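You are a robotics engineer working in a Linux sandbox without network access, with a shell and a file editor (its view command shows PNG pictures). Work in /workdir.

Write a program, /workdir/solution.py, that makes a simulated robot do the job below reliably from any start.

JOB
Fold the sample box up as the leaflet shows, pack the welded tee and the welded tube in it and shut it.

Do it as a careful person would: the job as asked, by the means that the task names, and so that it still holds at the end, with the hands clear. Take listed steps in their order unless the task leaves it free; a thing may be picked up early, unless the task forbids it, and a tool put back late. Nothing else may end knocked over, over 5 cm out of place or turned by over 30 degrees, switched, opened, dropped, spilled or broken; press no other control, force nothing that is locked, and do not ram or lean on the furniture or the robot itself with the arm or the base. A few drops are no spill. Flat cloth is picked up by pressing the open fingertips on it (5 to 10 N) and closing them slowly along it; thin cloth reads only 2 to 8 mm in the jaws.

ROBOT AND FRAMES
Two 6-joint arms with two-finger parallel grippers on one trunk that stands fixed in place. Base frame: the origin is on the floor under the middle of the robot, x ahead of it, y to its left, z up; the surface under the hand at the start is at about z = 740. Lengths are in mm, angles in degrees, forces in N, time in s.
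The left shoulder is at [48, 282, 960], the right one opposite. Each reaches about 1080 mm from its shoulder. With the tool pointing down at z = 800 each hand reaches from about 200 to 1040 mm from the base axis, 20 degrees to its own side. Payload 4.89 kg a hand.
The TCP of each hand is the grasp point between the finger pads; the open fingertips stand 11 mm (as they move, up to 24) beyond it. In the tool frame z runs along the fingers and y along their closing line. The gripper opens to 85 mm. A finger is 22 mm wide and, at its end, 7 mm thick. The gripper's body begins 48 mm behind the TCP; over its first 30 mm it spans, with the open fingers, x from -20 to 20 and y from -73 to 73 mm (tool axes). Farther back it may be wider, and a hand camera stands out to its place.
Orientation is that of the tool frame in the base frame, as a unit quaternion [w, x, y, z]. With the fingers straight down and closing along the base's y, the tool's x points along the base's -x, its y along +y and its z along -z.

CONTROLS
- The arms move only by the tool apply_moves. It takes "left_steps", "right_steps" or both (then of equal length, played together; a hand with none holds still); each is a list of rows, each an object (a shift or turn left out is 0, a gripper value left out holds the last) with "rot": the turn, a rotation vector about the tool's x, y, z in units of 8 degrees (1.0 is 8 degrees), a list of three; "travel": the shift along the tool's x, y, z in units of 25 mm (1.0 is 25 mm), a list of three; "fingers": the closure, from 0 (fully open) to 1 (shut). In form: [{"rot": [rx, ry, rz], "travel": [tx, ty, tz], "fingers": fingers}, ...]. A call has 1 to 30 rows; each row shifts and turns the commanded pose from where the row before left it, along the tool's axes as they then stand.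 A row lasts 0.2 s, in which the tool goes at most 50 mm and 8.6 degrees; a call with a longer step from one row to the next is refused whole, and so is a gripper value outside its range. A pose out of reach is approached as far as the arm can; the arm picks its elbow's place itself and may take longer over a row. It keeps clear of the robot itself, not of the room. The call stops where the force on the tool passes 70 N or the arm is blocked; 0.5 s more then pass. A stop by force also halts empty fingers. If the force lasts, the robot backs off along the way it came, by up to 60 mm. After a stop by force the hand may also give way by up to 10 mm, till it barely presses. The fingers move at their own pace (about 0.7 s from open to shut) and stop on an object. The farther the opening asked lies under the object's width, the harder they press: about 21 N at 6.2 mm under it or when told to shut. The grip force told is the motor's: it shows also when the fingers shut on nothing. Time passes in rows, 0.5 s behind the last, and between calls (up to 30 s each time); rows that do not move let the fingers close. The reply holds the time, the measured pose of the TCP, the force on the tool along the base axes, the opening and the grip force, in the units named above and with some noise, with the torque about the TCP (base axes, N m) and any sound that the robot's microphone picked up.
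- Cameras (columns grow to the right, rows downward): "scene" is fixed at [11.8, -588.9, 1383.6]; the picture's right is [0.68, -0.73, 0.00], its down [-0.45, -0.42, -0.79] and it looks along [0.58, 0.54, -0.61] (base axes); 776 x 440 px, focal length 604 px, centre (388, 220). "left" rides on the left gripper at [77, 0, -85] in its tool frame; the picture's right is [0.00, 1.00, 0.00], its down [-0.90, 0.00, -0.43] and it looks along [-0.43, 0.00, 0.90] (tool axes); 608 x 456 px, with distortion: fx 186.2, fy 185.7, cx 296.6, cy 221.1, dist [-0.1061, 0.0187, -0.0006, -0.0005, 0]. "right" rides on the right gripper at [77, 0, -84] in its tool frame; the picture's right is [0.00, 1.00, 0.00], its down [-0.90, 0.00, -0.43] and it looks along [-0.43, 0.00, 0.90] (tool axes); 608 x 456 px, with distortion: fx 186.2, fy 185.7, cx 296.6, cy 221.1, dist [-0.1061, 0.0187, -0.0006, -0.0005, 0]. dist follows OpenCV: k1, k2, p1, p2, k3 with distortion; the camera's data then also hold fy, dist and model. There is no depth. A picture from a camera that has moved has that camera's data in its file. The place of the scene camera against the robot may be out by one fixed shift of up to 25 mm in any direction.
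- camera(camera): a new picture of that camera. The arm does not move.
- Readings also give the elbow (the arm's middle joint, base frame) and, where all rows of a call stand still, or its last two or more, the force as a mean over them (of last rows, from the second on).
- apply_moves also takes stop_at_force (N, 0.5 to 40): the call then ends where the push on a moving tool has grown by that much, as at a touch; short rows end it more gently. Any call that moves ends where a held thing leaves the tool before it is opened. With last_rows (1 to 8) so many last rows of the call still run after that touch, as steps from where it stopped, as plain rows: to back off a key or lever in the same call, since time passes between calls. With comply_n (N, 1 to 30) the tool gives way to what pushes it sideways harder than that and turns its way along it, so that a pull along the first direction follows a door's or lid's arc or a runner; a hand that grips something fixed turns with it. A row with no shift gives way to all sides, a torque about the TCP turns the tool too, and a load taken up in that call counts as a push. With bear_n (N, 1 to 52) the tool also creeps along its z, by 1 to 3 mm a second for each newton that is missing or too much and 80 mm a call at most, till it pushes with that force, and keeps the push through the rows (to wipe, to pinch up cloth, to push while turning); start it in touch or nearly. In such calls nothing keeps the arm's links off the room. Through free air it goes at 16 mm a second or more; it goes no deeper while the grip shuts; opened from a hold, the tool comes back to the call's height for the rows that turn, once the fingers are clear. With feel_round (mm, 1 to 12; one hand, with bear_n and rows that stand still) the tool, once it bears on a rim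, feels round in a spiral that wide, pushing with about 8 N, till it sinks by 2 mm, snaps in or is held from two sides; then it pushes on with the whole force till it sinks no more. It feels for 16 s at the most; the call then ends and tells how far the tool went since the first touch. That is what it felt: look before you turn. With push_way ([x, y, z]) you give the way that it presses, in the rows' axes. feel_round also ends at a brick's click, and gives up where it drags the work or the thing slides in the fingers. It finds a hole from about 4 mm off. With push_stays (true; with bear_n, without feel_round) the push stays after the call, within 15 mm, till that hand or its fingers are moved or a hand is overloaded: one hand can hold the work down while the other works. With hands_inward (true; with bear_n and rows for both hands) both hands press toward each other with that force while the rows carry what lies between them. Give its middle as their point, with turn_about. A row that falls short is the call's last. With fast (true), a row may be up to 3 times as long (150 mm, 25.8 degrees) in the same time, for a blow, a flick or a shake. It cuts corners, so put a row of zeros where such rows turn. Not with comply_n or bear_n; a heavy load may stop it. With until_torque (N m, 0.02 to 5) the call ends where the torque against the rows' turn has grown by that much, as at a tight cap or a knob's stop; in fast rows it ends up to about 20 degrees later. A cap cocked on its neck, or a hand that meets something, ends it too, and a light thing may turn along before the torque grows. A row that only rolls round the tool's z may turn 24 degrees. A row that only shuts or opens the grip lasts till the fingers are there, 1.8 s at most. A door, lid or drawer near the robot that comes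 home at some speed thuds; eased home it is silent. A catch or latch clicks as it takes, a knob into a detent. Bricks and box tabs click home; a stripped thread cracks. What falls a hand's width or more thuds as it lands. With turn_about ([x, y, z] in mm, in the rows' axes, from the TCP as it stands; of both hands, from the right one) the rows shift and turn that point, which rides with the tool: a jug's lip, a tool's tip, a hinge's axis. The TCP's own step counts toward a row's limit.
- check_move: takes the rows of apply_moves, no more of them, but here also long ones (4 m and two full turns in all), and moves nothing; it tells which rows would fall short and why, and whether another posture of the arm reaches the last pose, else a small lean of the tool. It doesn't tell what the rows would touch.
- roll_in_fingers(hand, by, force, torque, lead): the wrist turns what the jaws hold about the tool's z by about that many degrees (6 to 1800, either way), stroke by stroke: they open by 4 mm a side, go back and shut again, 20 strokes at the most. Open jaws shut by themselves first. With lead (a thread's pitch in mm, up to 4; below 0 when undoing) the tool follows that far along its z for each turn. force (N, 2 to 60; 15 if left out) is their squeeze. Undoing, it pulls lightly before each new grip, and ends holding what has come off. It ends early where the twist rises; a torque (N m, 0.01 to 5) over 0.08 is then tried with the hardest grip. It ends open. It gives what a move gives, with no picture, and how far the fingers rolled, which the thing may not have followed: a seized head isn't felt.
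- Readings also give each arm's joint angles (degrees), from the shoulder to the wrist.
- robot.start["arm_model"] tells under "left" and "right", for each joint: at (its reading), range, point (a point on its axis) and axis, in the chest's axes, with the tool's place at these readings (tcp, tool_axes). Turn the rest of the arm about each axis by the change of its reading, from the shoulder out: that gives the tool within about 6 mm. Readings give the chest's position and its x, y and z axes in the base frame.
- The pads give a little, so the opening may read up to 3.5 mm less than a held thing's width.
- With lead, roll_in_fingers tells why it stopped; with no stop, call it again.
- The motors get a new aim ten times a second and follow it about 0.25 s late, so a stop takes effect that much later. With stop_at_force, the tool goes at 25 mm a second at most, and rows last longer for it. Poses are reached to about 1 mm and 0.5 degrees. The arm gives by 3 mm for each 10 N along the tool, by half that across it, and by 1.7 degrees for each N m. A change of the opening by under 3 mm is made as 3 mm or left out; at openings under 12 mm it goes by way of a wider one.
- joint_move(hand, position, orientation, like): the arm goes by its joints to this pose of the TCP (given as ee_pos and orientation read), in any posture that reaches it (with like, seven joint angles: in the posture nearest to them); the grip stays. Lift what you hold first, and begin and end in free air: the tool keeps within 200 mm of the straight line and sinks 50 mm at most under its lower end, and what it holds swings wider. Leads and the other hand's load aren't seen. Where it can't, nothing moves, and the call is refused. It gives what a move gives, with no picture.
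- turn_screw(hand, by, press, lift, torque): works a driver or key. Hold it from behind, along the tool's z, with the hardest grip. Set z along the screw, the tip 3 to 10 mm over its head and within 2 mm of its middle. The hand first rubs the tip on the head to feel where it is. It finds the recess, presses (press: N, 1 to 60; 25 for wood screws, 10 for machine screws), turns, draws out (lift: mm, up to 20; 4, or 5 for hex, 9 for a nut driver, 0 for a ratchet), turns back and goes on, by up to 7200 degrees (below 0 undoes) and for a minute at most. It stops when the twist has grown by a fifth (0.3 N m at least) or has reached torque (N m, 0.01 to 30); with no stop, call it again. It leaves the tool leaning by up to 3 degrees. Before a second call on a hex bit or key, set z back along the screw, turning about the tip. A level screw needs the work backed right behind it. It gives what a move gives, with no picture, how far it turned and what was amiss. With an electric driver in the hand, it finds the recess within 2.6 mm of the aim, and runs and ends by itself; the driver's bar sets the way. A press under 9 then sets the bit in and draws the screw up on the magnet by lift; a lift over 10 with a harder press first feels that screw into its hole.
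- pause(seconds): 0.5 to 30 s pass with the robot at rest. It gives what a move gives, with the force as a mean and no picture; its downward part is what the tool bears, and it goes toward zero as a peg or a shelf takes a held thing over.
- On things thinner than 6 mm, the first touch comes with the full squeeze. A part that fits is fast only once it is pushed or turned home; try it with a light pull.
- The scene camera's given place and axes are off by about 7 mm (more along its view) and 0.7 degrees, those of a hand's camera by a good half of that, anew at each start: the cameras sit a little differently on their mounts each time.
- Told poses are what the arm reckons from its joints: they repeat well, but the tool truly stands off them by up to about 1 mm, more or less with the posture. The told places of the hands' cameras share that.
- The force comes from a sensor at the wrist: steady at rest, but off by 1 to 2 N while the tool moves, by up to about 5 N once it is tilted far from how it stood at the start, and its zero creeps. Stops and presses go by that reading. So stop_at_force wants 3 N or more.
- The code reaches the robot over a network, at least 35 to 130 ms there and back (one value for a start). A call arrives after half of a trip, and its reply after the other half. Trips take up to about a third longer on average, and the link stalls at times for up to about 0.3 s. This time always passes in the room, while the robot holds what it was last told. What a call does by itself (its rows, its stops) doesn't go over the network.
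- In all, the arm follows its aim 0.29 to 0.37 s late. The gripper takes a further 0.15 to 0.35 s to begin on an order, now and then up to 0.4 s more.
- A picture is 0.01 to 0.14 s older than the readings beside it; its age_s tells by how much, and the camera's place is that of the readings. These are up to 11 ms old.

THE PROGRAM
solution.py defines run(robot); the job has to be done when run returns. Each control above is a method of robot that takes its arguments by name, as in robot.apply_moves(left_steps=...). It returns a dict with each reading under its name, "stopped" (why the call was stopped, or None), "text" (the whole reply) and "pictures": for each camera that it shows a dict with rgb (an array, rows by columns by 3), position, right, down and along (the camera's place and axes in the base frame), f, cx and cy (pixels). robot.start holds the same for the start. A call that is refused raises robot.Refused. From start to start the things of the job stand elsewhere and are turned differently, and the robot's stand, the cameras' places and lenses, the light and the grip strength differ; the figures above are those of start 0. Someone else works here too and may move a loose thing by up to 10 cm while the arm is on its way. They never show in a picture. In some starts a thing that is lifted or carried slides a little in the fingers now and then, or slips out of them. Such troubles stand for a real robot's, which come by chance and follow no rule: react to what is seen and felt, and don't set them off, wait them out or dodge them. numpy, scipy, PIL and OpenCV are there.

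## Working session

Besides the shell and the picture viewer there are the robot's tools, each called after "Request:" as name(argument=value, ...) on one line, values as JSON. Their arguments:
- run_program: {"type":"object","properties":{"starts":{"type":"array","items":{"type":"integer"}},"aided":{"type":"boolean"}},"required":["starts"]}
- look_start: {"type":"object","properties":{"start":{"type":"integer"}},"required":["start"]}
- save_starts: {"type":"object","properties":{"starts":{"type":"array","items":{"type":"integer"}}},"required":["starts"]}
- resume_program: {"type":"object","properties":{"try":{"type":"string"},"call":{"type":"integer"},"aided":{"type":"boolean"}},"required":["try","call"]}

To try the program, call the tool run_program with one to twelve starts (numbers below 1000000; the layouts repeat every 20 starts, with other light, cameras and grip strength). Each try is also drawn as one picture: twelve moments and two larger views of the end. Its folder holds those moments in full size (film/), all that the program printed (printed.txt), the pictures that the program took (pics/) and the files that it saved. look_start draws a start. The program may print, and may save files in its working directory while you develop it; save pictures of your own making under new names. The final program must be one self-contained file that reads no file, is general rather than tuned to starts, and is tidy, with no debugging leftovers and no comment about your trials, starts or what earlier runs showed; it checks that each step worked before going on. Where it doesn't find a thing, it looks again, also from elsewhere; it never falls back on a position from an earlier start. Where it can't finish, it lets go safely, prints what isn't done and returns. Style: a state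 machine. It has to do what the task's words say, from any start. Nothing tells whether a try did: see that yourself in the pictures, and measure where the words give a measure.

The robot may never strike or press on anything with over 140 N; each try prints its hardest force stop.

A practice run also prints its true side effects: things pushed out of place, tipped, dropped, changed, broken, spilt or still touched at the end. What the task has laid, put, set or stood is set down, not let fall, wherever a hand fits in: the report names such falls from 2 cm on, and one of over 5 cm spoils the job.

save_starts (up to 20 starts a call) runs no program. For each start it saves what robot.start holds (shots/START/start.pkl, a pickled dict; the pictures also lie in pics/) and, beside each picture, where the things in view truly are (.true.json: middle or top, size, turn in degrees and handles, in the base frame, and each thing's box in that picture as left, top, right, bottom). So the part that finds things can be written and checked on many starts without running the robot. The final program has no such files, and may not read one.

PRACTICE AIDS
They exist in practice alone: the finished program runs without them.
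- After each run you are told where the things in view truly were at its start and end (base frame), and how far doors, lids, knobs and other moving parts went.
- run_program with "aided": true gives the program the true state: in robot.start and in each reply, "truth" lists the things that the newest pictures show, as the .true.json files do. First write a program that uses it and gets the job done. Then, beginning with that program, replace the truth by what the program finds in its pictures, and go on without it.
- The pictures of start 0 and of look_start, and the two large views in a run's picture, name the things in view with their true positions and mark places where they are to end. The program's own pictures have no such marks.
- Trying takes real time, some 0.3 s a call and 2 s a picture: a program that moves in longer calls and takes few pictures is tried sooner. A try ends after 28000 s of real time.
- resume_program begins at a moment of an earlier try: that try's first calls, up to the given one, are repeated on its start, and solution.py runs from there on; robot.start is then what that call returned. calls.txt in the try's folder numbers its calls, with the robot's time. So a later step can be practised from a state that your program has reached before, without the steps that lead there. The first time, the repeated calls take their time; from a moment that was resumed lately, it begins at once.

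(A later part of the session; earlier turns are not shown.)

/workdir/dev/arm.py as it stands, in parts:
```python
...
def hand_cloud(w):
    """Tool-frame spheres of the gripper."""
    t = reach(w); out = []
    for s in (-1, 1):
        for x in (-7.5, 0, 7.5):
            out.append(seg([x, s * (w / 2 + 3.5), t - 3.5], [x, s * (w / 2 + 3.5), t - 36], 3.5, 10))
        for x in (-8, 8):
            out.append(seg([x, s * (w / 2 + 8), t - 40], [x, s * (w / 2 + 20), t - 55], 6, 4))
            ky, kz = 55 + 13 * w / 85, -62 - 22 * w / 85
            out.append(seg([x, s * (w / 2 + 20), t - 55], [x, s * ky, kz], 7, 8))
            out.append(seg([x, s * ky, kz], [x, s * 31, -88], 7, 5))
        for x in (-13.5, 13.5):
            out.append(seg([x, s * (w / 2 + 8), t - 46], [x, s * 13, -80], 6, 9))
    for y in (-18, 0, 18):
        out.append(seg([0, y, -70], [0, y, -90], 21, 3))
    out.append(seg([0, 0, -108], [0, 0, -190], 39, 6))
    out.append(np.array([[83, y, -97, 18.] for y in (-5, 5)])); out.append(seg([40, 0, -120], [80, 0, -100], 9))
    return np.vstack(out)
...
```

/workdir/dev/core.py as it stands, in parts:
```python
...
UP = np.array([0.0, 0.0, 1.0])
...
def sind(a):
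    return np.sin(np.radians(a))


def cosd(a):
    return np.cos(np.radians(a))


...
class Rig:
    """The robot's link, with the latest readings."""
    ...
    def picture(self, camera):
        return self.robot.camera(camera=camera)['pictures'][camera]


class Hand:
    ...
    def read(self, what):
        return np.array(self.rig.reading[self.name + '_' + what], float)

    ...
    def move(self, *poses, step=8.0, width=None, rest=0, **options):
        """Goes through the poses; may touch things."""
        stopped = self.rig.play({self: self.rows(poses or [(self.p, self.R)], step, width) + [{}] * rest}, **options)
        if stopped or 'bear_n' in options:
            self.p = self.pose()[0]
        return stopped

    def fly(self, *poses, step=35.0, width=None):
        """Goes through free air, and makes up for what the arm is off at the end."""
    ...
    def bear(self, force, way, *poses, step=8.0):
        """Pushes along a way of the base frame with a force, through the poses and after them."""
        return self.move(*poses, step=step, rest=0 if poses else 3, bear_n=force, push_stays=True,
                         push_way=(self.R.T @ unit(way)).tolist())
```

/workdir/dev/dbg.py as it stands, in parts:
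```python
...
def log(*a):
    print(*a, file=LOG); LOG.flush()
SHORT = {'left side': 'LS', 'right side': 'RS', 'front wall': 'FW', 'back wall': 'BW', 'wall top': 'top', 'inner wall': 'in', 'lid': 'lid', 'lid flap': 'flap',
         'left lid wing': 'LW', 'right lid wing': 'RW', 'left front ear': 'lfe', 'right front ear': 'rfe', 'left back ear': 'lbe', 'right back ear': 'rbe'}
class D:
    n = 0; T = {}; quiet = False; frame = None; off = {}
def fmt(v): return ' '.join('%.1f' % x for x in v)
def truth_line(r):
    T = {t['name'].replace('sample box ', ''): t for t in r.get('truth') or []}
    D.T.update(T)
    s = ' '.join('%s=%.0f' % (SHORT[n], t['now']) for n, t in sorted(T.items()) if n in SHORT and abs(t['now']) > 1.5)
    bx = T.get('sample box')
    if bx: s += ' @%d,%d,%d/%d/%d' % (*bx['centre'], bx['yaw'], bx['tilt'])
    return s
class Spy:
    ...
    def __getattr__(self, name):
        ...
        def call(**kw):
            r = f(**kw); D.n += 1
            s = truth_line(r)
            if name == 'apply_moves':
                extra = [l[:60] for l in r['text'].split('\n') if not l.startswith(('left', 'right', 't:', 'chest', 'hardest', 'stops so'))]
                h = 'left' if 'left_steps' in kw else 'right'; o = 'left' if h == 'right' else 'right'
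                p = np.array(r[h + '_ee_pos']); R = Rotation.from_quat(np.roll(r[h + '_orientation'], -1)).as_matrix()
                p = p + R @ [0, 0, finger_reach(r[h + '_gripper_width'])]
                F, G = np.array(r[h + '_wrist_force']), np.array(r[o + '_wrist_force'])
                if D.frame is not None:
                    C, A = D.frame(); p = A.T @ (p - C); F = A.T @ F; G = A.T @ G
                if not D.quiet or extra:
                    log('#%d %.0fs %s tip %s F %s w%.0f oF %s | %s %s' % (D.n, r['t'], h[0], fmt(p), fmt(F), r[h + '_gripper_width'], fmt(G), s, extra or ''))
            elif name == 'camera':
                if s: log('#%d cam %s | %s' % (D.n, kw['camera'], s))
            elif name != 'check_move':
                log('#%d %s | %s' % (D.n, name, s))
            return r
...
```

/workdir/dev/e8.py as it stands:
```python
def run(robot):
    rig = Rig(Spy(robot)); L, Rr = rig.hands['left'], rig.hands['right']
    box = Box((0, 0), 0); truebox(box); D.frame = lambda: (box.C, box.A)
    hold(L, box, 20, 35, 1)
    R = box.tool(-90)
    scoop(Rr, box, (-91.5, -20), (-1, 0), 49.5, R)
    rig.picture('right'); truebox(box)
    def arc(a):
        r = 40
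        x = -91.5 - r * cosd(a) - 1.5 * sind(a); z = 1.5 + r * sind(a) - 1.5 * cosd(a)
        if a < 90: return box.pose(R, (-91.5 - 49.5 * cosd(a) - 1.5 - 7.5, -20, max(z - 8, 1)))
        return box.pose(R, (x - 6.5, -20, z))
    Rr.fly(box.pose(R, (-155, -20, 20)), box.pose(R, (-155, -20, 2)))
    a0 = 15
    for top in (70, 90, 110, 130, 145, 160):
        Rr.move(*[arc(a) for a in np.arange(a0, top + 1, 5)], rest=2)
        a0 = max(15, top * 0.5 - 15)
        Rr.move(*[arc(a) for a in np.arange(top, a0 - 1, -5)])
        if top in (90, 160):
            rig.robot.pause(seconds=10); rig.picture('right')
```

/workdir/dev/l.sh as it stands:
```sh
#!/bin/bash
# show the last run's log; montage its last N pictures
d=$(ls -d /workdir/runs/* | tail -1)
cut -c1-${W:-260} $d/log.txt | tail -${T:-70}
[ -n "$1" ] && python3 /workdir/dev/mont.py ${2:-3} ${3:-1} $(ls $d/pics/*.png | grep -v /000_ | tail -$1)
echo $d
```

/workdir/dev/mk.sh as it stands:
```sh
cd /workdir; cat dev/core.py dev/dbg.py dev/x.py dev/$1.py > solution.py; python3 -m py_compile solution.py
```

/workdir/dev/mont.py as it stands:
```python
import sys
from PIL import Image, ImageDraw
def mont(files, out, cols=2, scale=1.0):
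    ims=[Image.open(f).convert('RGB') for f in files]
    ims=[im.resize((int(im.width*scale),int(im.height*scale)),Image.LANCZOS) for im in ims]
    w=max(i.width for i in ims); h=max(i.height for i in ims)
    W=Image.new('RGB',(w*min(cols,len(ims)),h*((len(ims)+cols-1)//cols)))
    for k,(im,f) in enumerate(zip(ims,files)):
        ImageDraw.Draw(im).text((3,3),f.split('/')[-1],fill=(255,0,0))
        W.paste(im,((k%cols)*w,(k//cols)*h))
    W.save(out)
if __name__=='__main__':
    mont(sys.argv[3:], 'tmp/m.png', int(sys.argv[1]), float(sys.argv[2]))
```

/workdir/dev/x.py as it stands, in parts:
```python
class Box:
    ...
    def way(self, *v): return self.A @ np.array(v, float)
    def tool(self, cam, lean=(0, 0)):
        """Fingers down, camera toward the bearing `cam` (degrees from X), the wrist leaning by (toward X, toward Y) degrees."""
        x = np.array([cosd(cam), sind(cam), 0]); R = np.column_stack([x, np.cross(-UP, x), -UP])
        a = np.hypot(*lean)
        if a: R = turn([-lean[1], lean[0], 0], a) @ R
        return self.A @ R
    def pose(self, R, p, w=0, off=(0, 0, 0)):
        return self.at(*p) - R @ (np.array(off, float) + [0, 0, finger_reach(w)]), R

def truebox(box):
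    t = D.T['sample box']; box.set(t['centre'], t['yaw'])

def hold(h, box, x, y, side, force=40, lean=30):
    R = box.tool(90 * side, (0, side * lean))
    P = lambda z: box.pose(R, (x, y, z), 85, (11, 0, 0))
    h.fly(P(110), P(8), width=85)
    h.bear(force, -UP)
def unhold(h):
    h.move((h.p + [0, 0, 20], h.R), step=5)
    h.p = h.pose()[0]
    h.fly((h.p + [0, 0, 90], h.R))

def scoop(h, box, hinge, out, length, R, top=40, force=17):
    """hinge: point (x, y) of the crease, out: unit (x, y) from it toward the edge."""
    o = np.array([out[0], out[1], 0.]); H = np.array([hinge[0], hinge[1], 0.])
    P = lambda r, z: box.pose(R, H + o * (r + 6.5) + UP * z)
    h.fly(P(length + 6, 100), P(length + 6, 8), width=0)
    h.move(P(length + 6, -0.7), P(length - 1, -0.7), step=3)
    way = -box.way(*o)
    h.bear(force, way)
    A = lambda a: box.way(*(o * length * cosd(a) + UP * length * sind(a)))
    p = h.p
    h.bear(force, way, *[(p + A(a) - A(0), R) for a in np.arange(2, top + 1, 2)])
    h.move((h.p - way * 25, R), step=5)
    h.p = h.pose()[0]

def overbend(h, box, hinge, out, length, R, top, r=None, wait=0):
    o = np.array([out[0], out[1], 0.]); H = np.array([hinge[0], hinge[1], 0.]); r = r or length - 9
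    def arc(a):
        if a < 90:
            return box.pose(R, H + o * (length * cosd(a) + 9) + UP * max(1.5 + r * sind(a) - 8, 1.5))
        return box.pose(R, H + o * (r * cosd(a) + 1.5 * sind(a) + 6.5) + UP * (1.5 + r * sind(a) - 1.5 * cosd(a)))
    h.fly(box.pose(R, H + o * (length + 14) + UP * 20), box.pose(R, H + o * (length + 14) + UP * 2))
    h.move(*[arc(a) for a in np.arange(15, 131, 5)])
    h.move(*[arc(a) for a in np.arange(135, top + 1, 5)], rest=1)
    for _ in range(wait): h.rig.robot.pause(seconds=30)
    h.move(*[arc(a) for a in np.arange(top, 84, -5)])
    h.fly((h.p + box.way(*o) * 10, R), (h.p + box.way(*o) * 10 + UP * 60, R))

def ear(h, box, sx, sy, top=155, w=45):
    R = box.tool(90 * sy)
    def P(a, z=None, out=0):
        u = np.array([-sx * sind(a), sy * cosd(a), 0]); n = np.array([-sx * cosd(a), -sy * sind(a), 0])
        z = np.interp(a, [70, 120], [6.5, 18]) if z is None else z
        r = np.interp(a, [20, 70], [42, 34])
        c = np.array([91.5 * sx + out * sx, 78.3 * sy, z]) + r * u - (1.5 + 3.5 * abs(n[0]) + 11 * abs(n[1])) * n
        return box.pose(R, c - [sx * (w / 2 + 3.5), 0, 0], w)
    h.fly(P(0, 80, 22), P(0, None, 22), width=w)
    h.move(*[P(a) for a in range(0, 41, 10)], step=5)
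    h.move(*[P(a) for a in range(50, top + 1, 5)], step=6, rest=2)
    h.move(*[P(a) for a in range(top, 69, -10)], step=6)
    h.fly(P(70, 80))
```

```bash
cd /workdir
python3 - <<'E'
s=open('dev/x.py').read()
s=s.replace("""    h.move(*[arc(a) for a in np.arange(top, 84, -5)])
    h.fly((h.p + box.way(*o) * 10, R), (h.p + box.way(*o) * 10 + UP * 60, R))""","""    h.move(*[arc(a) for a in np.arange(top, 99, -5)])
    h.fly((h.p + box.way(*o) * 25, R), (h.p + box.way(*o) * 25 + UP * 60, R), step=10)""")
s+='''
def front(h, box, w=26, cam=180):
    d = lambda t: np.array([0, -cosd(t), sind(t)])
    def P(p, lean, w, side):
        """p: a point of the fingertips, `side` mm toward +Y of their middle."""
        R = box.tool(cam, (0, -lean)); s = np.sign(R[:, 1] @ box.way(0, 1, 0))
        return box.pose(R, p, w, (0, s * side, 0))
    H0 = np.array([0, -81.5, 1.5]); H1 = H0 + 49.1 * UP
    def rise(t):
        e = H0 + 104 * d(t)
        return P((0, e[1] - 1.5, max(e[2] - 25, 16)), 20, w, w / 2 + 7)
    def over(b):
        p = H1 + 6.7 * d(90 + b / 2) + np.interp(b, [0, 30, 90], [24, 24, 18]) * d(90 + b) + 1.5 * d(b)
        return P(p, 20, w, w / 2 + np.interp(b, [60, 80], [7, 0]))
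    s = rise(15)
    h.fly((s[0] + box.way(0, -15, 80), s[1]), (s[0] + box.way(0, -15, 0), s[1]), width=w)
    h.move(*[rise(t) for t in range(15, 61, 5)])
    h.move(*[rise(t) for t in range(65, 91, 5)], step=4)
    for b0 in (10, 40, 70):
        h.move(*[over(b) for b in range(b0, b0 + 21, 10)], step=3)
    h.rig.picture(h.name)
    for z, lean in ((38, 13), (30, 6), (20, 0)):
        h.move(P((0, -83.5, z), lean, w, -w / 2), step=3)
    h.rig.picture(h.name)
    h.move(P((0, -83.5, 20), 0, 9, -4.5), width=0, rest=6)
    h.rig.picture(h.name)
    h.move(width=40, rest=4)
    h.fly((h.p + UP * 90, h.R))
'''
open('dev/x.py','w').write(s)
E
cat > dev/e11.py <<'E'
def run(robot):
    rig = Rig(Spy(robot)); L, Rr = rig.hands['left'], rig.hands['right']
    box = Box((0, 0), 0); truebox(box); D.frame = lambda: (box.C, box.A)
    D.quiet = True
    Rr.fly(box.pose(box.tool(180), (0, -200, 150)))
    hold(L, box, 0, 25, 1)
    D.quiet = False
    scoop(Rr, box, (0, -81.5), (0, -1), 103.5, box.tool(180))
    truebox(box)
    front(Rr, box)
    unhold(L)
    rig.picture('right')
E
dev/mk.sh e11
```

```text
(no output)
```

Request:
resume_program(try="018_start1", call=63, aided=true)

```text
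start 1: the program ran to its end; ended at 297 s after 27 calls; force stops 0; side effects: none; picture: runs/019_start1/film.png
truly, at the start (base frame, mm): sample box middle [491.0, 70.0, 741.0], turned 0.0 degrees; welded tee middle [471.0, -298.0, 750.0], turned 55.0 degrees; sample box inside top [491.0, 72.0, 743.0], turned 0.0 degrees; welded tube middle [393.0, 436.0, 750.0], turned -96.0 degrees; sample box lid flap middle [489.0, 374.0, 741.0], turned to 0.0 degrees (shut 90.0, open 0.0); sample box inner wall middle [492.0, -91.0, 741.0], turned to 0.0 degrees (shut 90.0, open 0.0); sample box wall top middle [492.0, -64.0, 741.0], turned to -0.0 degrees (shut 90.0, open 0.0); sample box right front ear middle [608.0, -36.0, 741.0], turned to -0.0 degrees (shut 90.0, open 0.0); sample box front wall middle [492.0, -36.0, 741.0], turned to -0.0 degrees (shut 90.0, open 0.0); sample box right lid wing middle [596.0, 281.0, 741.0], turned to 0.0 degrees (shut 90.0, open 0.0); sample box lid middle [490.0, 278.0, 741.0], turned to 0.0 degrees (shut 90.0, open 0.0); leaflet middle [762.0, 90.0, 873.0], turned -91.0 degrees; sample box right side middle [607.0, 71.0, 741.0], turned to 0.0 degrees (shut 90.0, open 0.0); sample box left front ear middle [376.0, -38.0, 741.0], turned to -0.0 degrees (shut 90.0, open 0.0); sample box left lid wing middle [384.0, 280.0, 741.0], turned to 0.0 degrees (shut 90.0, open 0.0); sample box right back ear middle [606.0, 177.0, 741.0], turned to 0.0 degrees (shut 90.0, open 0.0)
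truly, at the end (base frame, mm): sample box middle [495.0, 71.0, 741.0], turned 0.0 degrees; welded tee middle [471.0, -298.0, 750.0], turned 55.0 degrees; sample box inside top [495.0, 73.0, 743.0], turned 0.0 degrees; welded tube middle [393.0, 436.0, 750.0], turned -96.0 degrees; sample box left back ear middle [423.0, 154.0, 772.0], turned to 80.0 degrees (shut 90.0, open 0.0); sample box left front ear middle [425.0, -12.0, 773.0], turned to 80.0 degrees (shut 90.0, open 0.0); sample box right front ear middle [566.0, -12.0, 773.0], turned to 80.0 degrees (shut 90.0, open 0.0); sample box right back ear middle [567.0, 154.0, 772.0], turned to 80.4 degrees (shut 90.0, open 0.0); sample box left side middle [397.0, 71.0, 765.0], turned to 74.2 degrees (shut 90.0, open 0.0); sample box right side middle [594.0, 72.0, 765.0], turned to 74.2 degrees (shut 90.0, open 0.0); sample box front wall middle [496.0, -35.0, 742.0], turned to 0.6 degrees (shut 90.0, open 0.0); sample box back wall middle [495.0, 178.0, 742.0], turned to 0.2 degrees (shut 90.0, open 0.0); sample box wall top middle [496.0, -63.0, 742.0], turned to 2.3 degrees (shut 90.0, open 0.0); sample box inner wall middle [496.0, -90.0, 743.0], turned to -1.5 degrees (shut 90.0, open 0.0); sample box lid middle [495.0, 279.0, 742.0], turned to -0.2 degrees (shut 90.0, open 0.0); sample box left lid wing middle [389.0, 281.0, 742.0], turned to -0.0 degrees (shut 90.0, open 0.0)
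truly, parts that move: sample box lid flap turns from 90 (shut) to 0 (open) degrees: 0 at the start, 0 to 0 on the way, 0 at the end; sample box inner wall turns from 90 (shut) to 0 (open) degrees: 0 at the start, -1.6 to 0 on the way, -1.5 at the end; sample box wall top turns from 90 (shut) to 0 (open) degrees: -0 at the start, -0 to 2.3 on the way, 2.3 at the end; sample box right front ear turns from 90 (shut) to 0 (open) degrees: -0 at the start, -2 to 151.7 on the way, 80 at the end; sample box front wall turns from 90 (shut) to 0 (open) degrees: -0 at the start, -0 to 0.6 on the way, 0.6 at the end; sample box right lid wing turns from 90 (shut) to 0 (open) degrees: 0 at the start, 0 to 0 on the way, -0 at the end; sample box lid turns from 90 (shut) to 0 (open) degrees: 0 at the start, -0.2 to 0 on the way, -0.2 at the end; sample box right side turns from 90 (shut) to 0 (open) degrees: 0 at the start, 0 to 135.3 on the way, 74.2 at the end
```

```bash
cd /workdir && W=200 dev/l.sh 4 2 1
```

```text
start lbe=80 lfe=80 LS=74 rbe=80 rfe=80 RS=74 @494,71,741/0/0
#4 254s r tip -0.7 -197.4 9.4 F 0.2 -0.2 0.2 w0 oF -8.1 -1.1 41.5 | lbe=80 lfe=80 LS=74 rbe=80 rfe=80 RS=74 @494,71,741/0/0 
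#5 254s r tip 0.8 -198.1 7.8 F -0.1 0.3 0.2 w0 oF -7.9 -1.2 41.1 | lbe=80 lfe=80 LS=74 rbe=80 rfe=80 RS=74 @494,71,741/0/0 
#6 256s r tip 0.5 -190.6 -0.0 F -0.4 -1.7 1.7 w0 oF -7.5 -1.0 41.3 | lbe=80 lfe=80 LS=74 rbe=80 rfe=80 RS=74 @494,71,741/0/0 
#7 258s r tip 0.6 -188.7 0.1 F -0.2 -14.3 2.9 w0 oF -7.2 -0.1 41.0 | lbe=80 lfe=80 LS=74 rbe=80 rfe=80 RS=74 @494,71,741/0/0 
#8 263s r tip 0.0 -148.9 65.5 F 0.6 -1.0 -0.6 w0 oF -7.6 -0.2 41.8 | in=-2 lbe=80 lfe=80 LS=74 rbe=80 rfe=80 RS=74 top=2 @495,71,741/0/0 
#9 266s r tip 0.4 -171.8 65.0 F 0.2 0.2 0.0 w0 oF -6.8 0.1 41.4 | in=-2 lbe=80 lfe=80 LS=74 rbe=80 rfe=80 RS=74 top=2 @495,71,741/0/0 
#10 268s r tip 0.2 -216.8 8.7 F 0.8 0.2 0.9 w26 oF -6.8 -0.4 41.1 | in=-2 lbe=80 lfe=80 LS=74 rbe=80 rfe=80 RS=74 top=2 @495,71,741/0/0 
#11 272s r tip -0.1 -153.5 59.7 F 0.7 0.0 0.2 w26 oF -5.8 0.2 41.1 | lbe=80 lfe=80 LS=74 rbe=80 rfe=80 RS=74 top=2 @495,71,741/0/0 
#12 276s r tip -0.1 -101.6 74.5 F 1.3 0.0 0.3 w26 oF -5.9 -0.1 40.9 | lbe=80 lfe=80 LS=74 rbe=80 rfe=80 RS=74 top=2 @495,71,741/0/0 
#13 278s r tip 0.1 -87.9 72.3 F 0.7 0.0 0.5 w26 oF -5.5 -0.3 40.9 | lbe=80 lfe=80 LS=74 rbe=80 rfe=80 RS=74 top=2 @495,71,741/0/0 
#14 281s r tip 0.3 -79.6 61.9 F 1.0 0.5 0.8 w26 oF -5.4 -0.2 41.2 | lbe=80 lfe=80 LS=74 rbe=80 rfe=80 RS=74 top=2 @495,71,741/0/0 
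#15 283s r tip 0.0 -70.9 53.0 F 1.0 0.2 0.8 w26 oF -5.4 -0.4 41.2 | lbe=80 lfe=80 LS=74 rbe=80 rfe=80 RS=74 top=2 @495,71,741/0/0 
#16 cam right | lbe=80 lfe=80 LS=74 rbe=80 rfe=80 RS=74 top=2 @495,71,741/0/0
#17 284s r tip 0.1 -70.8 41.5 F 0.9 0.3 0.5 w26 oF -5.0 -0.2 40.8 | lbe=80 lfe=80 LS=74 rbe=80 rfe=80 RS=74 top=2 @495,71,741/0/0 
#18 286s r tip 0.7 -70.0 31.9 F 1.0 0.1 0.5 w26 oF -5.2 -0.3 40.7 | lbe=80 lfe=80 LS=74 rbe=80 rfe=80 RS=74 top=2 @495,71,741/0/0 
#19 287s r tip 0.3 -70.2 20.6 F -0.1 -0.2 0.2 w26 oF -5.1 -0.2 40.8 | lbe=80 lfe=80 LS=74 rbe=80 rfe=80 RS=74 top=2 @495,71,741/0/0 
#20 cam right | lbe=80 lfe=80 LS=74 rbe=80 rfe=80 RS=74 top=2 @495,71,741/0/0
#21 290s r tip 0.0 -78.3 20.8 F 0.4 0.1 0.0 w0 oF -4.9 -0.4 40.8 | lbe=80 lfe=80 LS=74 rbe=80 rfe=80 RS=74 top=2 @495,71,741/0/0 
#22 cam right | lbe=80 lfe=80 LS=74 rbe=80 rfe=80 RS=74 top=2 @495,71,741/0/0
#23 292s r tip 0.5 -78.2 22.9 F 0.2 0.2 -0.1 w40 oF -4.6 -0.2 40.9 | lbe=80 lfe=80 LS=74 rbe=80 rfe=80 RS=74 top=2 @495,71,741/0/0 
#24 294s r tip 0.0 -79.1 112.2 F 0.0 0.0 -0.2 w40 oF -4.3 -0.1 40.3 | lbe=80 lfe=80 LS=74 rbe=80 rfe=80 RS=74 top=2 @495,71,741/0/0 
#25 295s l tip -1.0 15.2 12.7 F 0.3 -0.8 0.3 w85 oF 0.1 0.0 -0.4 | lbe=80 lfe=80 LS=74 rbe=80 rfe=80 RS=74 top=2 @495,71,741/0/0 
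#26 297s l tip -1.3 15.4 102.9 F -0.5 -0.6 -0.3 w85 oF -0.1 -0.1 -0.6 | lbe=80 lfe=80 LS=74 rbe=80 rfe=80 RS=74 top=2 @495,71,741/0/0 
#27 cam right | lbe=80 lfe=80 LS=74 rbe=80 rfe=80 RS=74 top=2 @495,71,741/0/0
/workdir/runs/019_start1
```

```bash
cd /workdir && cat > dev/e12.py <<'E'
def run(robot):
    rig = Rig(Spy(robot)); L, h = rig.hands['left'], rig.hands['right']
    box = Box((0, 0), 0); truebox(box); D.frame = lambda: (box.C, box.A)
    D.quiet = True
    R = box.tool(180)
    h.fly(box.pose(R, (0, -200, 150)))
    hold(L, box, 0, 25, 1)
    P = lambda y, z: box.pose(R, (0, y, z))
    h.fly(P(-197, 100), P(-197, 8), width=0)
    h.move(P(-197, -0.7), P(-190.5, -0.7), step=3)
    D.quiet = False
    way = box.way(0, 1, 0)
    h.bear(17, way)
    for i in range(8):
        h.bear(17, way, (h.p + UP * 1, R), (h.p + UP * 2, R))
        log('    ', [D.T[n]['now'] for n in ('front wall', 'wall top', 'inner wall')])
E
dev/mk.sh e12
```

```text
(no output)
```

Request:
resume_program(try="018_start1", call=63, aided=true)

```text
start 1: the program ran to its end; ended at 267 s after 15 calls; force stops 0; side effects: lab box is still touched; lab box inner is still touched; picture: runs/020_start1/film.png
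truly, at the start (base frame, mm): sample box middle [491.0, 70.0, 741.0], turned 0.0 degrees; welded tee middle [471.0, -298.0, 750.0], turned 55.0 degrees; sample box inside top [491.0, 72.0, 743.0], turned 0.0 degrees; welded tube middle [393.0, 436.0, 750.0], turned -96.0 degrees; sample box lid flap middle [489.0, 374.0, 741.0], turned to 0.0 degrees (shut 90.0, open 0.0); sample box inner wall middle [492.0, -91.0, 741.0], turned to 0.0 degrees (shut 90.0, open 0.0); sample box wall top middle [492.0, -64.0, 741.0], turned to -0.0 degrees (shut 90.0, open 0.0); sample box right front ear middle [608.0, -36.0, 741.0], turned to -0.0 degrees (shut 90.0, open 0.0); sample box front wall middle [492.0, -36.0, 741.0], turned to -0.0 degrees (shut 90.0, open 0.0); sample box right lid wing middle [596.0, 281.0, 741.0], turned to 0.0 degrees (shut 90.0, open 0.0); sample box lid middle [490.0, 278.0, 741.0], turned to 0.0 degrees (shut 90.0, open 0.0); leaflet middle [762.0, 90.0, 873.0], turned -91.0 degrees; sample box right side middle [607.0, 71.0, 741.0], turned to 0.0 degrees (shut 90.0, open 0.0); sample box left front ear middle [376.0, -38.0, 741.0], turned to -0.0 degrees (shut 90.0, open 0.0); sample box left lid wing middle [384.0, 280.0, 741.0], turned to 0.0 degrees (shut 90.0, open 0.0); sample box right back ear middle [606.0, 177.0, 741.0], turned to 0.0 degrees (shut 90.0, open 0.0)
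truly, at the end (base frame, mm): sample box middle [495.0, 72.0, 741.0], turned 0.0 degrees; welded tee middle [471.0, -298.0, 750.0], turned 55.0 degrees; sample box inside top [495.0, 74.0, 743.0], turned 0.0 degrees; welded tube middle [393.0, 436.0, 750.0], turned -96.0 degrees; sample box inner wall middle [496.0, -88.0, 750.0], turned to 8.7 degrees (shut 90.0, open 0.0); sample box wall top middle [496.0, -62.0, 742.0], turned to 8.5 degrees (shut 90.0, open 0.0); sample box back wall middle [495.0, 179.0, 741.0], turned to 0.2 degrees (shut 90.0, open 0.0); sample box front wall middle [495.0, -34.0, 741.0], turned to -0.0 degrees (shut 90.0, open 0.0); sample box right back ear middle [567.0, 155.0, 772.0], turned to 80.4 degrees (shut 90.0, open 0.0); sample box left back ear middle [423.0, 155.0, 772.0], turned to 80.0 degrees (shut 90.0, open 0.0); sample box right side middle [593.0, 73.0, 765.0], turned to 74.2 degrees (shut 90.0, open 0.0); sample box left side middle [397.0, 72.0, 765.0], turned to 74.2 degrees (shut 90.0, open 0.0); sample box left front ear middle [425.0, -11.0, 773.0], turned to 80.0 degrees (shut 90.0, open 0.0); sample box right front ear middle [566.0, -11.0, 773.0], turned to 80.1 degrees (shut 90.0, open 0.0); sample box lid middle [494.0, 280.0, 742.0], turned to -0.1 degrees (shut 90.0, open 0.0); sample box right lid wing middle [600.0, 283.0, 742.0], turned to -0.0 degrees (shut 90.0, open 0.0)
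truly, parts that move: sample box lid flap turns from 90 (shut) to 0 (open) degrees: 0 at the start, 0 to 0 on the way, 0 at the end; sample box inner wall turns from 90 (shut) to 0 (open) degrees: 0 at the start, 0 to 8.7 on the way, 8.7 at the end; sample box wall top turns from 90 (shut) to 0 (open) degrees: -0 at the start, -0 to 8.5 on the way, 8.5 at the end; sample box right front ear turns from 90 (shut) to 0 (open) degrees: -0 at the start, -0 to 80.1 on the way, 80.1 at the end; sample box front wall turns from 90 (shut) to 0 (open) degrees: -0 at the start, -0 to 0.1 on the way, -0 at the end; sample box right lid wing turns from 90 (shut) to 0 (open) degrees: 0 at the start, 0 to 0 on the way, -0 at the end; sample box lid turns from 90 (shut) to 0 (open) degrees: 0 at the start, -0.1 to 0 on the way, -0.1 at the end; sample box right side turns from 90 (shut) to 0 (open) degrees: 0 at the start, 0 to 74.2 on the way, 74.2 at the end
```

```bash
cd /workdir && W=75 dev/l.sh
```

```text
start lbe=80 lfe=80 LS=74 rbe=80 rfe=80 RS=74 @494,71,741/0/0
#7 258s r tip 0.7 -188.7 -0.0 F -0.2 -14.7 3.1 w0 oF -7.4 -0.2 41.0 | lbe=8
#8 259s r tip 0.7 -188.0 0.7 F 0.7 -15.1 0.2 w0 oF -7.2 0.5 41.0 | lbe=80 l
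     [0.0, 0.3, 0.3]
#9 260s r tip 1.1 -187.9 2.6 F 0.3 -15.5 0.3 w0 oF -6.5 1.4 41.3 | lbe=80 l
     [0.0, 1.4, 1.4]
#10 262s r tip 1.2 -187.4 4.6 F 0.4 -15.0 0.3 w0 oF -6.3 2.0 41.2 | in=2 lb
     [0.0, 2.5, 2.5]
#11 263s r tip 1.1 -186.8 6.5 F 1.2 -16.3 0.3 w0 oF -6.3 2.8 41.3 | in=4 lb
     [0.0, 3.6, 3.7]
#12 264s r tip 1.1 -186.3 8.5 F 1.3 -16.6 1.1 w0 oF -6.2 3.2 40.9 | in=5 lb
     [0.0, 4.8, 4.9]
#13 265s r tip 1.2 -185.9 10.7 F 0.9 -16.4 1.3 w0 oF -5.7 3.6 41.0 | in=6 l
     [0.0, 6.1, 6.2]
#14 266s r tip 1.0 -185.1 12.8 F 0.6 -16.0 1.8 w0 oF -5.9 3.7 40.6 | in=8 l
     [0.0, 7.5, 7.6]
#15 267s r tip 1.0 -184.7 14.6 F 0.2 -16.2 2.2 w0 oF -5.6 3.8 40.7 | in=9 l
     [-0.0, 8.5, 8.7]
/workdir/runs/020_start1
```

```bash
cd /workdir && python3 - <<'E'
s=open('dev/dbg.py').read()
s=s.replace("""    s = ' '.join('%s=%.0f' % (SHORT[n], t['now']) for n, t in sorted(T.items()) if n in SHORT and abs(t['now']) > 1.5)
    bx = T.get('sample box')
    if bx: s += ' @%d,%d,%d/%d/%d' % (*bx['centre'], bx['yaw'], bx['tilt'])
    return s""","""    out = []
    for n, t in sorted(T.items()):
        if n in SHORT and abs(t['now'] - D.shown.get(n, 0)) > 1.5:
            out.append('%s=%.0f' % (SHORT[n], t['now'])); D.shown[n] = t['now']
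        elif n in ('sample box', 'welded tee', 'welded tube'):
            v = '%s@%d,%d,%d/%d/%d' % ({'sample box': ''}.get(n, n[7:]), *t['centre'], t['yaw'], t['tilt'])
            if D.shown.get(n) != v: out.append(v); D.shown[n] = v
    return ' '.join(out)""").replace("frame = None;","frame = None; shown = {};")
s=s.replace("""            s = truth_line(r)
            if name == 'apply_moves':""","""            keep = dict(D.shown); s = truth_line(r)
            if name == 'apply_moves':""")
s=s.replace("""fmt(G), s, extra or ''))
""","""fmt(G), s, extra or ''))
                else: D.shown = keep
""").replace("'%.1f' % x","'%.0f' % x")
open('dev/dbg.py','w').write(s)
s=open('dev/x.py').read()
s=s.replace("""    h.bear(force, way, *[(p + A(a) - A(0), R) for a in np.arange(2, top + 1, 2)])""",
"""    h.bear(force, way, *[(p + A(a) - A(0), R) for a in np.r_[1:8, 8:top + 1:2]])""")
s=s.replace("for _ in range(wait): h.rig.robot.pause(seconds=30)","if wait: h.rig.robot.pause(seconds=wait)")
s=s[:s.index('def front(')]
s+='''def jaws(box, cam, p, lean, w, side=0):
    """p: a point of the fingertips, `side` mm toward +Y of their middle."""
    R = box.tool(cam, (0, -lean)); s = np.sign(R[:, 1] @ box.way(0, 1, 0))
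    return box.pose(R, p, w, (0, s * side, 0))
d = lambda t: np.array([0, -cosd(t), sind(t)])
def raise_front(h, box, cam=180):
    def P(phi, w):
        theta = 50 + phi * 40 / 90
        p = np.array([0, -81.5, 1.5]) + 49.1 * d(phi) + 6.7 * d((phi + theta) / 2) + 22 * d(theta)
        return jaws(box, cam, p, 90 - theta, w)
    s = P(0, 40)
    h.fly((s[0] + box.way(0, -35, 60), s[1]), (s[0] + box.way(0, -35, 0), s[1]), width=40)
    h.move(s, step=6)
    h.move(P(0, 0), width=0, rest=5)
    for a0 in (5, 35, 65):
        h.move(*[P(a, 0) for a in range(a0, a0 + 26, 5)], step=5)
    h.rig.robot.pause(seconds=5)
    h.move(P(90, 25), width=25, rest=3)
    h.move(P(50, 25), step=8)
    h.fly((h.p - h.R[:, 2] * 50, h.R))
def roll(h, box, w=28, cam=180):
    P = lambda y, z, lean, w=w: jaws(box, cam, (0, y, z), lean, w, -w / 2)
    h.fly(P(-185, 44, 40), width=w)
    for y in (-125, -110, -100, -91, -83.5):
        h.move(P(y, 44, 40), step=5)
    h.rig.picture(h.name)
    for z, lean in ((42, 30), (40, 20), (36, 10), (30, 0), (20, 0)):
        h.move(P(-83.5, z, lean), step=3)
    h.rig.picture(h.name)
    h.move(P(-83.5, 20, 0, 9), width=0, rest=6)
    h.rig.picture(h.name)
    h.move(width=40, rest=4)
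    h.fly((h.p + UP * 90, h.R))
'''
open('dev/x.py','w').write(s)
E
cat > dev/e13.py <<'E'
def run(robot):
    rig = Rig(Spy(robot)); B, F = rig.hands['left'], rig.hands['right']
    box = Box((0, 0), 0); truebox(box); D.frame = lambda: (box.C, box.A)
    R = box.tool(90)
    D.quiet = True
    for s in (-1, 1):
        hold(F, box, -20 * s, -35, -1)
        truebox(box)
        scoop(B, box, (91.5 * s, 10), (s, 0), 49.5, R)
        truebox(box); D.quiet = False
        overbend(B, box, (91.5 * s, 20), (s, 0), 49.5, R, 165, wait=15)
        D.quiet = True
        unhold(F)
    hold(F, box, 0, -5, -1, 20)
    truebox(box); D.quiet = False
    ear(B, box, 1, 1)
    D.quiet = True
    ear(B, box, -1, 1)
    unhold(F)
    F.fly(box.pose(box.tool(-90), (0, -200, 150)))
    hold(B, box, 0, 25, 1)
    truebox(box)
    ear(F, box, 1, -1)
    ear(F, box, -1, -1)
    F.fly(box.pose(box.tool(180), (0, -200, 150)))
    rig.picture('right')
    scoop(F, box, (0, -134), (0, -1), 51, box.tool(180), top=46)
    D.quiet = False
    truebox(box)
    raise_front(F, box)
    roll(F, box)
    unhold(B)
    rig.picture('right')
E
dev/mk.sh e13
```

```text
(no output)
```

Request:
run_program(starts=[1], aided=true)

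```text
start 1: the program crashed; ended at 60 s after 18 calls; force stops 0; side effects: lab box left side is still touched; picture: runs/021_start1/film.png
truly, at the start (base frame, mm): sample box middle [491.0, 70.0, 741.0], turned 0.0 degrees; welded tee middle [471.0, -298.0, 750.0], turned 55.0 degrees; sample box inside top [491.0, 72.0, 743.0], turned 0.0 degrees; welded tube middle [393.0, 436.0, 750.0], turned -96.0 degrees; sample box lid flap middle [489.0, 374.0, 741.0], turned to 0.0 degrees (shut 90.0, open 0.0); sample box inner wall middle [492.0, -91.0, 741.0], turned to 0.0 degrees (shut 90.0, open 0.0); sample box wall top middle [492.0, -64.0, 741.0], turned to -0.0 degrees (shut 90.0, open 0.0); sample box right front ear middle [608.0, -36.0, 741.0], turned to -0.0 degrees (shut 90.0, open 0.0); sample box front wall middle [492.0, -36.0, 741.0], turned to -0.0 degrees (shut 90.0, open 0.0); sample box right lid wing middle [596.0, 281.0, 741.0], turned to 0.0 degrees (shut 90.0, open 0.0); sample box lid middle [490.0, 278.0, 741.0], turned to 0.0 degrees (shut 90.0, open 0.0); leaflet middle [762.0, 90.0, 873.0], turned -91.0 degrees; sample box right side middle [607.0, 71.0, 741.0], turned to 0.0 degrees (shut 90.0, open 0.0); sample box left front ear middle [376.0, -38.0, 741.0], turned to -0.0 degrees (shut 90.0, open 0.0); sample box left lid wing middle [384.0, 280.0, 741.0], turned to 0.0 degrees (shut 90.0, open 0.0); sample box right back ear middle [606.0, 177.0, 741.0], turned to 0.0 degrees (shut 90.0, open 0.0)
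truly, at the end (base frame, mm): sample box middle [493.0, 70.0, 742.0], turned 0.0 degrees; welded tee middle [471.0, -298.0, 750.0], turned 55.0 degrees; sample box inside top [493.0, 72.0, 743.0], turned 0.0 degrees; welded tube middle [393.0, 436.0, 750.0], turned -96.0 degrees; sample box left side middle [404.0, 70.0, 766.0], turned to 95.8 degrees (shut 90.0, open 0.0); sample box front wall middle [493.0, -36.0, 742.0], turned to 0.0 degrees (shut 90.0, open 0.0); sample box wall top middle [493.0, -64.0, 742.0], turned to -0.0 degrees (shut 90.0, open 0.0); sample box left front ear middle [385.0, -31.0, 768.0], turned to -39.6 degrees (shut 90.0, open 0.0); sample box left back ear middle [386.0, 169.0, 768.0], turned to -39.6 degrees (shut 90.0, open 0.0); sample box inner wall middle [493.0, -92.0, 742.0], turned to -0.0 degrees (shut 90.0, open 0.0); sample box right side middle [609.0, 70.0, 742.0], turned to 0.1 degrees (shut 90.0, open 0.0); sample box back wall middle [493.0, 176.0, 742.0], turned to 0.0 degrees (shut 90.0, open 0.0); sample box right front ear middle [609.0, -37.0, 742.0], turned to 0.0 degrees (shut 90.0, open 0.0); sample box right back ear middle [609.0, 176.0, 742.0], turned to 0.1 degrees (shut 90.0, open 0.0); sample box left lid wing middle [387.0, 280.0, 742.0], turned to 0.0 degrees (shut 90.0, open 0.0); sample box lid middle [493.0, 277.0, 742.0], turned to -0.0 degrees (shut 90.0, open 0.0)
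truly, parts that move: sample box lid flap turns from 90 (shut) to 0 (open) degrees: 0 at the start, 0 to 0 on the way, 0 at the end; sample box inner wall turns from 90 (shut) to 0 (open) degrees: 0 at the start, 0 to 0 on the way, -0 at the end; sample box wall top turns from 90 (shut) to 0 (open) degrees: -0 at the start, -0 to -0 on the way, -0 at the end; sample box right front ear turns from 90 (shut) to 0 (open) degrees: -0 at the start, -0 to -0 on the way, 0 at the end; sample box front wall turns from 90 (shut) to 0 (open) degrees: -0 at the start, -0 to -0 on the way, 0 at the end; sample box right lid wing turns from 90 (shut) to 0 (open) degrees: 0 at the start, 0 to 0 on the way, 0 at the end; sample box lid turns from 90 (shut) to 0 (open) degrees: 0 at the start, -0.1 to 0 on the way, -0 at the end; sample box right side turns from 90 (shut) to 0 (open) degrees: 0 at the start, 0 to 0.1 on the way, 0.1 at the end
Traceback (most recent call last):
  File "solution.py", line 278, in run
    hold(F, box, -20 * s, -35, -1)
    ~~~~^^^^^^^^^^^^^^^^^^^^^^^^^^
  File "solution.py", line 191, in hold
    h.fly(P(110), P(8), width=85)
    ~~~~~^^^^^^^^^^^^^^^^^^^^^^^^
  File "solution.py", line 112, in fly
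    raise Trouble('the %s arm did not get where it should (%s)' % (self.name, stopped))
<run_path>.Trouble: the right arm did not get where it should (None)
```

```bash
cd /workdir && W=200 dev/l.sh 4 2 1
```

```text
start @491,70,741/0/0 tee@471,-298,750/55/0 tube@393,436,750/-96/0
#8 23s l tip -155 20 2 F -0 -0 -0 w0 oF 0 0 41 | LS=16 @494,70,741/0/0 
#9 29s l tip -74 21 34 F -4 0 0 w0 oF 1 0 40 | LS=128 
#10 31s l tip -61 20 20 F -9 3 16 w0 oF 1 0 40 | lbe=-45 lfe=-45 LS=152 
#11 pause | lbe=-70 lfe=-70 LS=158
#12 50s l tip -92 20 42 F -0 0 -0 w0 oF 1 0 40 | lbe=-40 lfe=-40 LS=104 
#13 53s l tip -117 20 102 F 0 -0 -0 w0 oF 1 0 40 | LS=94 
/workdir/runs/021_start1Traceback (most recent call last):
  File "/workdir/dev/mont.py", line 13, in <module>
    mont(sys.argv[3:], 'tmp/m.png', int(sys.argv[1]), float(sys.argv[2]))
    ~~~~^^^^^^^^^^^^^^^^^^^^^^^^^^^^^^^^^^^^^^^^^^^^^^^^^^^^^^^^^^^^^^^^^
  File "/workdir/dev/mont.py", line 6, in mont
    w=max(i.width for i in ims); h=max(i.height for i in ims)
ValueError: max() iterable argument is empty
```

```bash
cd /workdir && python3 - <<'E'
s=open('dev/x.py').read()
s=s.replace("force=40, lean=30):","force=40, lean=30, w=68):").replace("(x, y, z), 85, (11, 0, 0))","(x, y, z), w, (11, 0, 0))").replace("P(8), width=85)","P(8), width=w)")
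open('dev/x.py','w').write(s)
s=open('dev/e13.py').read()
s=s.replace("-20 * s","-13 * s")
open('dev/e13.py','w').write(s)
E
dev/mk.sh e13
```

```text
(no output)
```

Request:
run_program(starts=[1], aided=true)

```text
start 1: the program ran to its end; ended at 261 s after 97 calls; force stops 0; side effects: none; picture: runs/022_start1/film.png
truly, at the start (base frame, mm): sample box middle [491.0, 70.0, 741.0], turned 0.0 degrees; welded tee middle [471.0, -298.0, 750.0], turned 55.0 degrees; sample box inside top [491.0, 72.0, 743.0], turned 0.0 degrees; welded tube middle [393.0, 436.0, 750.0], turned -96.0 degrees; sample box lid flap middle [489.0, 374.0, 741.0], turned to 0.0 degrees (shut 90.0, open 0.0); sample box inner wall middle [492.0, -91.0, 741.0], turned to 0.0 degrees (shut 90.0, open 0.0); sample box wall top middle [492.0, -64.0, 741.0], turned to -0.0 degrees (shut 90.0, open 0.0); sample box right front ear middle [608.0, -36.0, 741.0], turned to -0.0 degrees (shut 90.0, open 0.0); sample box front wall middle [492.0, -36.0, 741.0], turned to -0.0 degrees (shut 90.0, open 0.0); sample box right lid wing middle [596.0, 281.0, 741.0], turned to 0.0 degrees (shut 90.0, open 0.0); sample box lid middle [490.0, 278.0, 741.0], turned to 0.0 degrees (shut 90.0, open 0.0); leaflet middle [762.0, 90.0, 873.0], turned -91.0 degrees; sample box right side middle [607.0, 71.0, 741.0], turned to 0.0 degrees (shut 90.0, open 0.0); sample box left front ear middle [376.0, -38.0, 741.0], turned to -0.0 degrees (shut 90.0, open 0.0); sample box left lid wing middle [384.0, 280.0, 741.0], turned to 0.0 degrees (shut 90.0, open 0.0); sample box right back ear middle [606.0, 177.0, 741.0], turned to 0.0 degrees (shut 90.0, open 0.0)
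truly, at the end (base frame, mm): sample box middle [499.0, 74.0, 742.0], turned 4.0 degrees; welded tee middle [471.0, -298.0, 750.0], turned 55.0 degrees; sample box inside top [499.0, 75.0, 743.0], turned 4.0 degrees; welded tube middle [393.0, 436.0, 750.0], turned -96.0 degrees; sample box left back ear middle [427.0, 151.0, 769.0], turned to 82.1 degrees (shut 90.0, open 0.0); sample box left front ear middle [439.0, -13.0, 769.0], turned to 81.3 degrees (shut 90.0, open 0.0); sample box right front ear middle [571.0, -10.0, 769.0], turned to 71.0 degrees (shut 90.0, open 0.0); sample box left side middle [405.0, 68.0, 766.0], turned to 83.8 degrees (shut 90.0, open 0.0); sample box right back ear middle [561.0, 159.0, 769.0], turned to 83.4 degrees (shut 90.0, open 0.0); sample box right side middle [593.0, 80.0, 766.0], turned to 83.8 degrees (shut 90.0, open 0.0); sample box front wall middle [506.0, -32.0, 742.0], turned to 0.0 degrees (shut 90.0, open 0.0); sample box back wall middle [492.0, 180.0, 742.0], turned to -0.0 degrees (shut 90.0, open 0.0); sample box wall top middle [507.0, -60.0, 742.0], turned to -0.0 degrees (shut 90.0, open 0.0); sample box inner wall middle [509.0, -87.0, 742.0], turned to 0.0 degrees (shut 90.0, open 0.0); sample box lid middle [486.0, 281.0, 742.0], turned to -0.0 degrees (shut 90.0, open 0.0); sample box left lid wing middle [380.0, 277.0, 742.0], turned to 0.0 degrees (shut 90.0, open 0.0)
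truly, parts that move: sample box lid flap turns from 90 (shut) to 0 (open) degrees: 0 at the start, 0 to 0 on the way, 0 at the end; sample box inner wall turns from 90 (shut) to 0 (open) degrees: 0 at the start, 0 to 0 on the way, 0 at the end; sample box wall top turns from 90 (shut) to 0 (open) degrees: -0 at the start, -0 to -0 on the way, -0 at the end; sample box right front ear turns from 90 (shut) to 0 (open) degrees: -0 at the start, -66.9 to 135.8 on the way, 71 at the end; sample box front wall turns from 90 (shut) to 0 (open) degrees: -0 at the start, -0 to 0.1 on the way, 0 at the end; sample box right lid wing turns from 90 (shut) to 0 (open) degrees: 0 at the start, 0 to 0 on the way, -0 at the end; sample box lid turns from 90 (shut) to 0 (open) degrees: 0 at the start, -0.4 to 0 on the way, -0 at the end; sample box right side turns from 90 (shut) to 0 (open) degrees: 0 at the start, 0 to 157.2 on the way, 83.8 at the end
```

```bash
cd /workdir && W=200 dev/l.sh 4 2 1
```

```text
start @491,70,741/0/0 tee@471,-298,750/55/0 tube@393,436,750/-96/0
#8 22s l tip -154 20 1 F -0 -0 0 w0 oF 0 2 40 | LS=16 @494,70,741/0/0 
#9 28s l tip -74 20 34 F -4 0 0 w0 oF 1 1 40 | LS=128 
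#10 30s l tip -61 20 19 F -9 3 17 w0 oF 1 1 40 | lbe=-43 lfe=-43 LS=152 @495,70,741/0/0 
#11 pause | lbe=-70 lfe=-70 LS=158
#12 49s l tip -92 20 42 F -0 0 0 w0 oF 1 1 40 | lbe=-40 lfe=-40 LS=104 
#13 52s l tip -117 21 102 F 0 -0 -0 w0 oF 1 1 40 | LS=94 
#14 54s r tip 9 -26 9 F 2 0 0 w68 oF 0 -0 -0 | @493,70,741/0/0 ['stopped in row 4 (right hand): the held thing left the tool;']
#23 73s l tip 155 20 1 F -0 -0 -0 w0 oF -4 2 39 | RS=17 
#24 79s l tip 74 20 34 F 3 0 0 w0 oF -3 2 39 | RS=128 
#25 81s l tip 62 20 22 F 5 2 17 w0 oF -3 2 39 | rbe=-31 rfe=-32 RS=148 
#26 pause | rbe=-67 rfe=-67 RS=157
#27 100s l tip 92 21 41 F -0 0 -0 w0 oF -3 2 39 | rbe=-38 rfe=-38 RS=104 
#28 103s l tip 118 21 102 F -0 0 -0 w0 oF -3 2 38 | RS=94 
#29 105s r tip -12 -26 10 F 2 1 0 w68 oF -0 -0 -0 |  ['stopped in row 4 (right hand): the held thing left the tool;']
#33 112s l tip 93 121 6 F 1 0 -0 w46 oF 0 -0 20 | rbe=-19 RS=82 
#34 115s l tip 50 115 6 F 1 1 -0 w46 oF 0 -1 20 | rbe=38 RS=89 
#35 120s l tip 43 52 17 F -2 0 -1 w45 oF 0 -0 20 | rbe=158 RS=84 
#36 125s l tip 37 100 7 F -1 0 -1 w45 oF 0 -1 20 | rbe=84 
#37 126s l tip 38 103 79 F 0 0 -1 w46 oF 0 -1 20 |  
#38 127s l tip 39 102 80 F 0 0 -1 w46 oF 0 -1 20 |  
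#44 145s r tip -1 4 19 F 1 0 -0 w68 oF -0 0 -0 | lbe=82 LS=87 ['stopped in row 4 (right hand): the held thing left the tool;']
#62 cam right | lfe=81 LS=84 rfe=71 @498,76,741/4/0
#68 210s r tip -1 -186 21 F 2 0 1 w40 oF -3 5 39 |  
#69 212s r tip -1 -151 22 F 1 0 0 w40 oF -3 5 38 |  
#70 214s r tip -0 -151 21 F 2 0 0 w0 oF -3 5 39 |  
#71 217s r tip -0 -139 50 F 1 -0 0 w0 oF -3 5 38 |  
#72 220s r tip -0 -114 72 F 1 0 0 w0 oF -3 5 39 |  
#73 223s r tip -0 -81 79 F 0 -1 0 w0 oF -3 4 39 |  
#74 pause | @499,76,741/4/0
#75 231s r tip -1 -81 79 F 0 -1 0 w25 oF -3 4 38 |  
#76 233s r tip -0 -123 66 F 0 1 0 w25 oF -3 4 39 |  
#77 234s r tip -1 -139 113 F 1 0 -0 w25 oF -3 4 38 |  
#78 236s r tip 0 -175 53 F 1 1 1 w28 oF -3 5 39 | @499,75,741/4/0 
#79 239s r tip -0 -115 53 F 1 -0 0 w28 oF -3 4 38 |  
#80 240s r tip 0 -100 53 F 2 -0 0 w28 oF -3 3 39 |  
#81 242s r tip -0 -90 53 F 2 0 1 w28 oF -3 3 38 |  
#82 243s r tip 0 -81 52 F 1 0 0 w28 oF -3 4 38 |  
#83 244s r tip -1 -73 53 F 1 0 0 w28 oF -3 4 39 |  
#85 245s r tip -1 -72 49 F 1 -0 0 w28 oF -3 3 38 |  
#86 246s r tip -0 -71 44 F 0 0 0 w28 oF -3 3 38 |  
#87 248s r tip -1 -70 38 F 0 -0 -0 w28 oF -3 3 38 |  
#88 249s r tip -1 -70 30 F -0 -0 0 w28 oF -3 3 39 |  
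#89 251s r tip 0 -70 20 F -0 -0 0 w28 oF -3 3 38 |  
#91 253s r tip 0 -80 20 F -0 1 0 w0 oF -3 3 39 |  
#93 256s r tip -0 -80 21 F 0 0 0 w40 oF -3 3 38 |  
#94 257s r tip -1 -79 111 F -0 -0 -0 w40 oF -2 3 38 |  
#95 259s l tip -4 9 10 F -0 -0 1 w68 oF -0 -0 -1 | @499,74,742/4/0 ['stopped in row 4 (left hand): the held thing left the tool; ']
#96 260s l tip -4 9 101 F -1 -0 0 w68 oF -0 -0 -0 |  
/workdir/runs/022_start1
```

```bash
cd /workdir && python3 - <<'E'
s=open('dev/x.py').read()
s=s.replace("h.fly(P(0, 80, 22), P(0, None, 22), width=w)","h.fly(P(-55, 80, 4), P(-55, None, 4), width=w)").replace("for a in range(0, 41, 10)]","for a in range(-50, 41, 10)]")
open('dev/x.py','w').write(s)
s=open('dev/e13.py').read()
a=s.index("    for s in (-1, 1):"); b=s.index("    hold(F, box, 0, -5")
s=s[:a]+s[b:]
s=s.replace("""    ear(B, box, 1, 1)
    D.quiet = True""","""    ear(B, box, 1, 1)""").replace("    unhold(F)\n","    D.quiet = True\n    unhold(F)\n").replace("    ear(F, box, 1, -1)","    D.quiet = False\n    ear(F, box, 1, -1)").replace("    rig.picture('right')\n    scoop","    rig.picture('right'); truebox(box)\n    scoop")
open('dev/e14.py','w').write(s)
E
dev/mk.sh e14
```

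```text
(no output)
```

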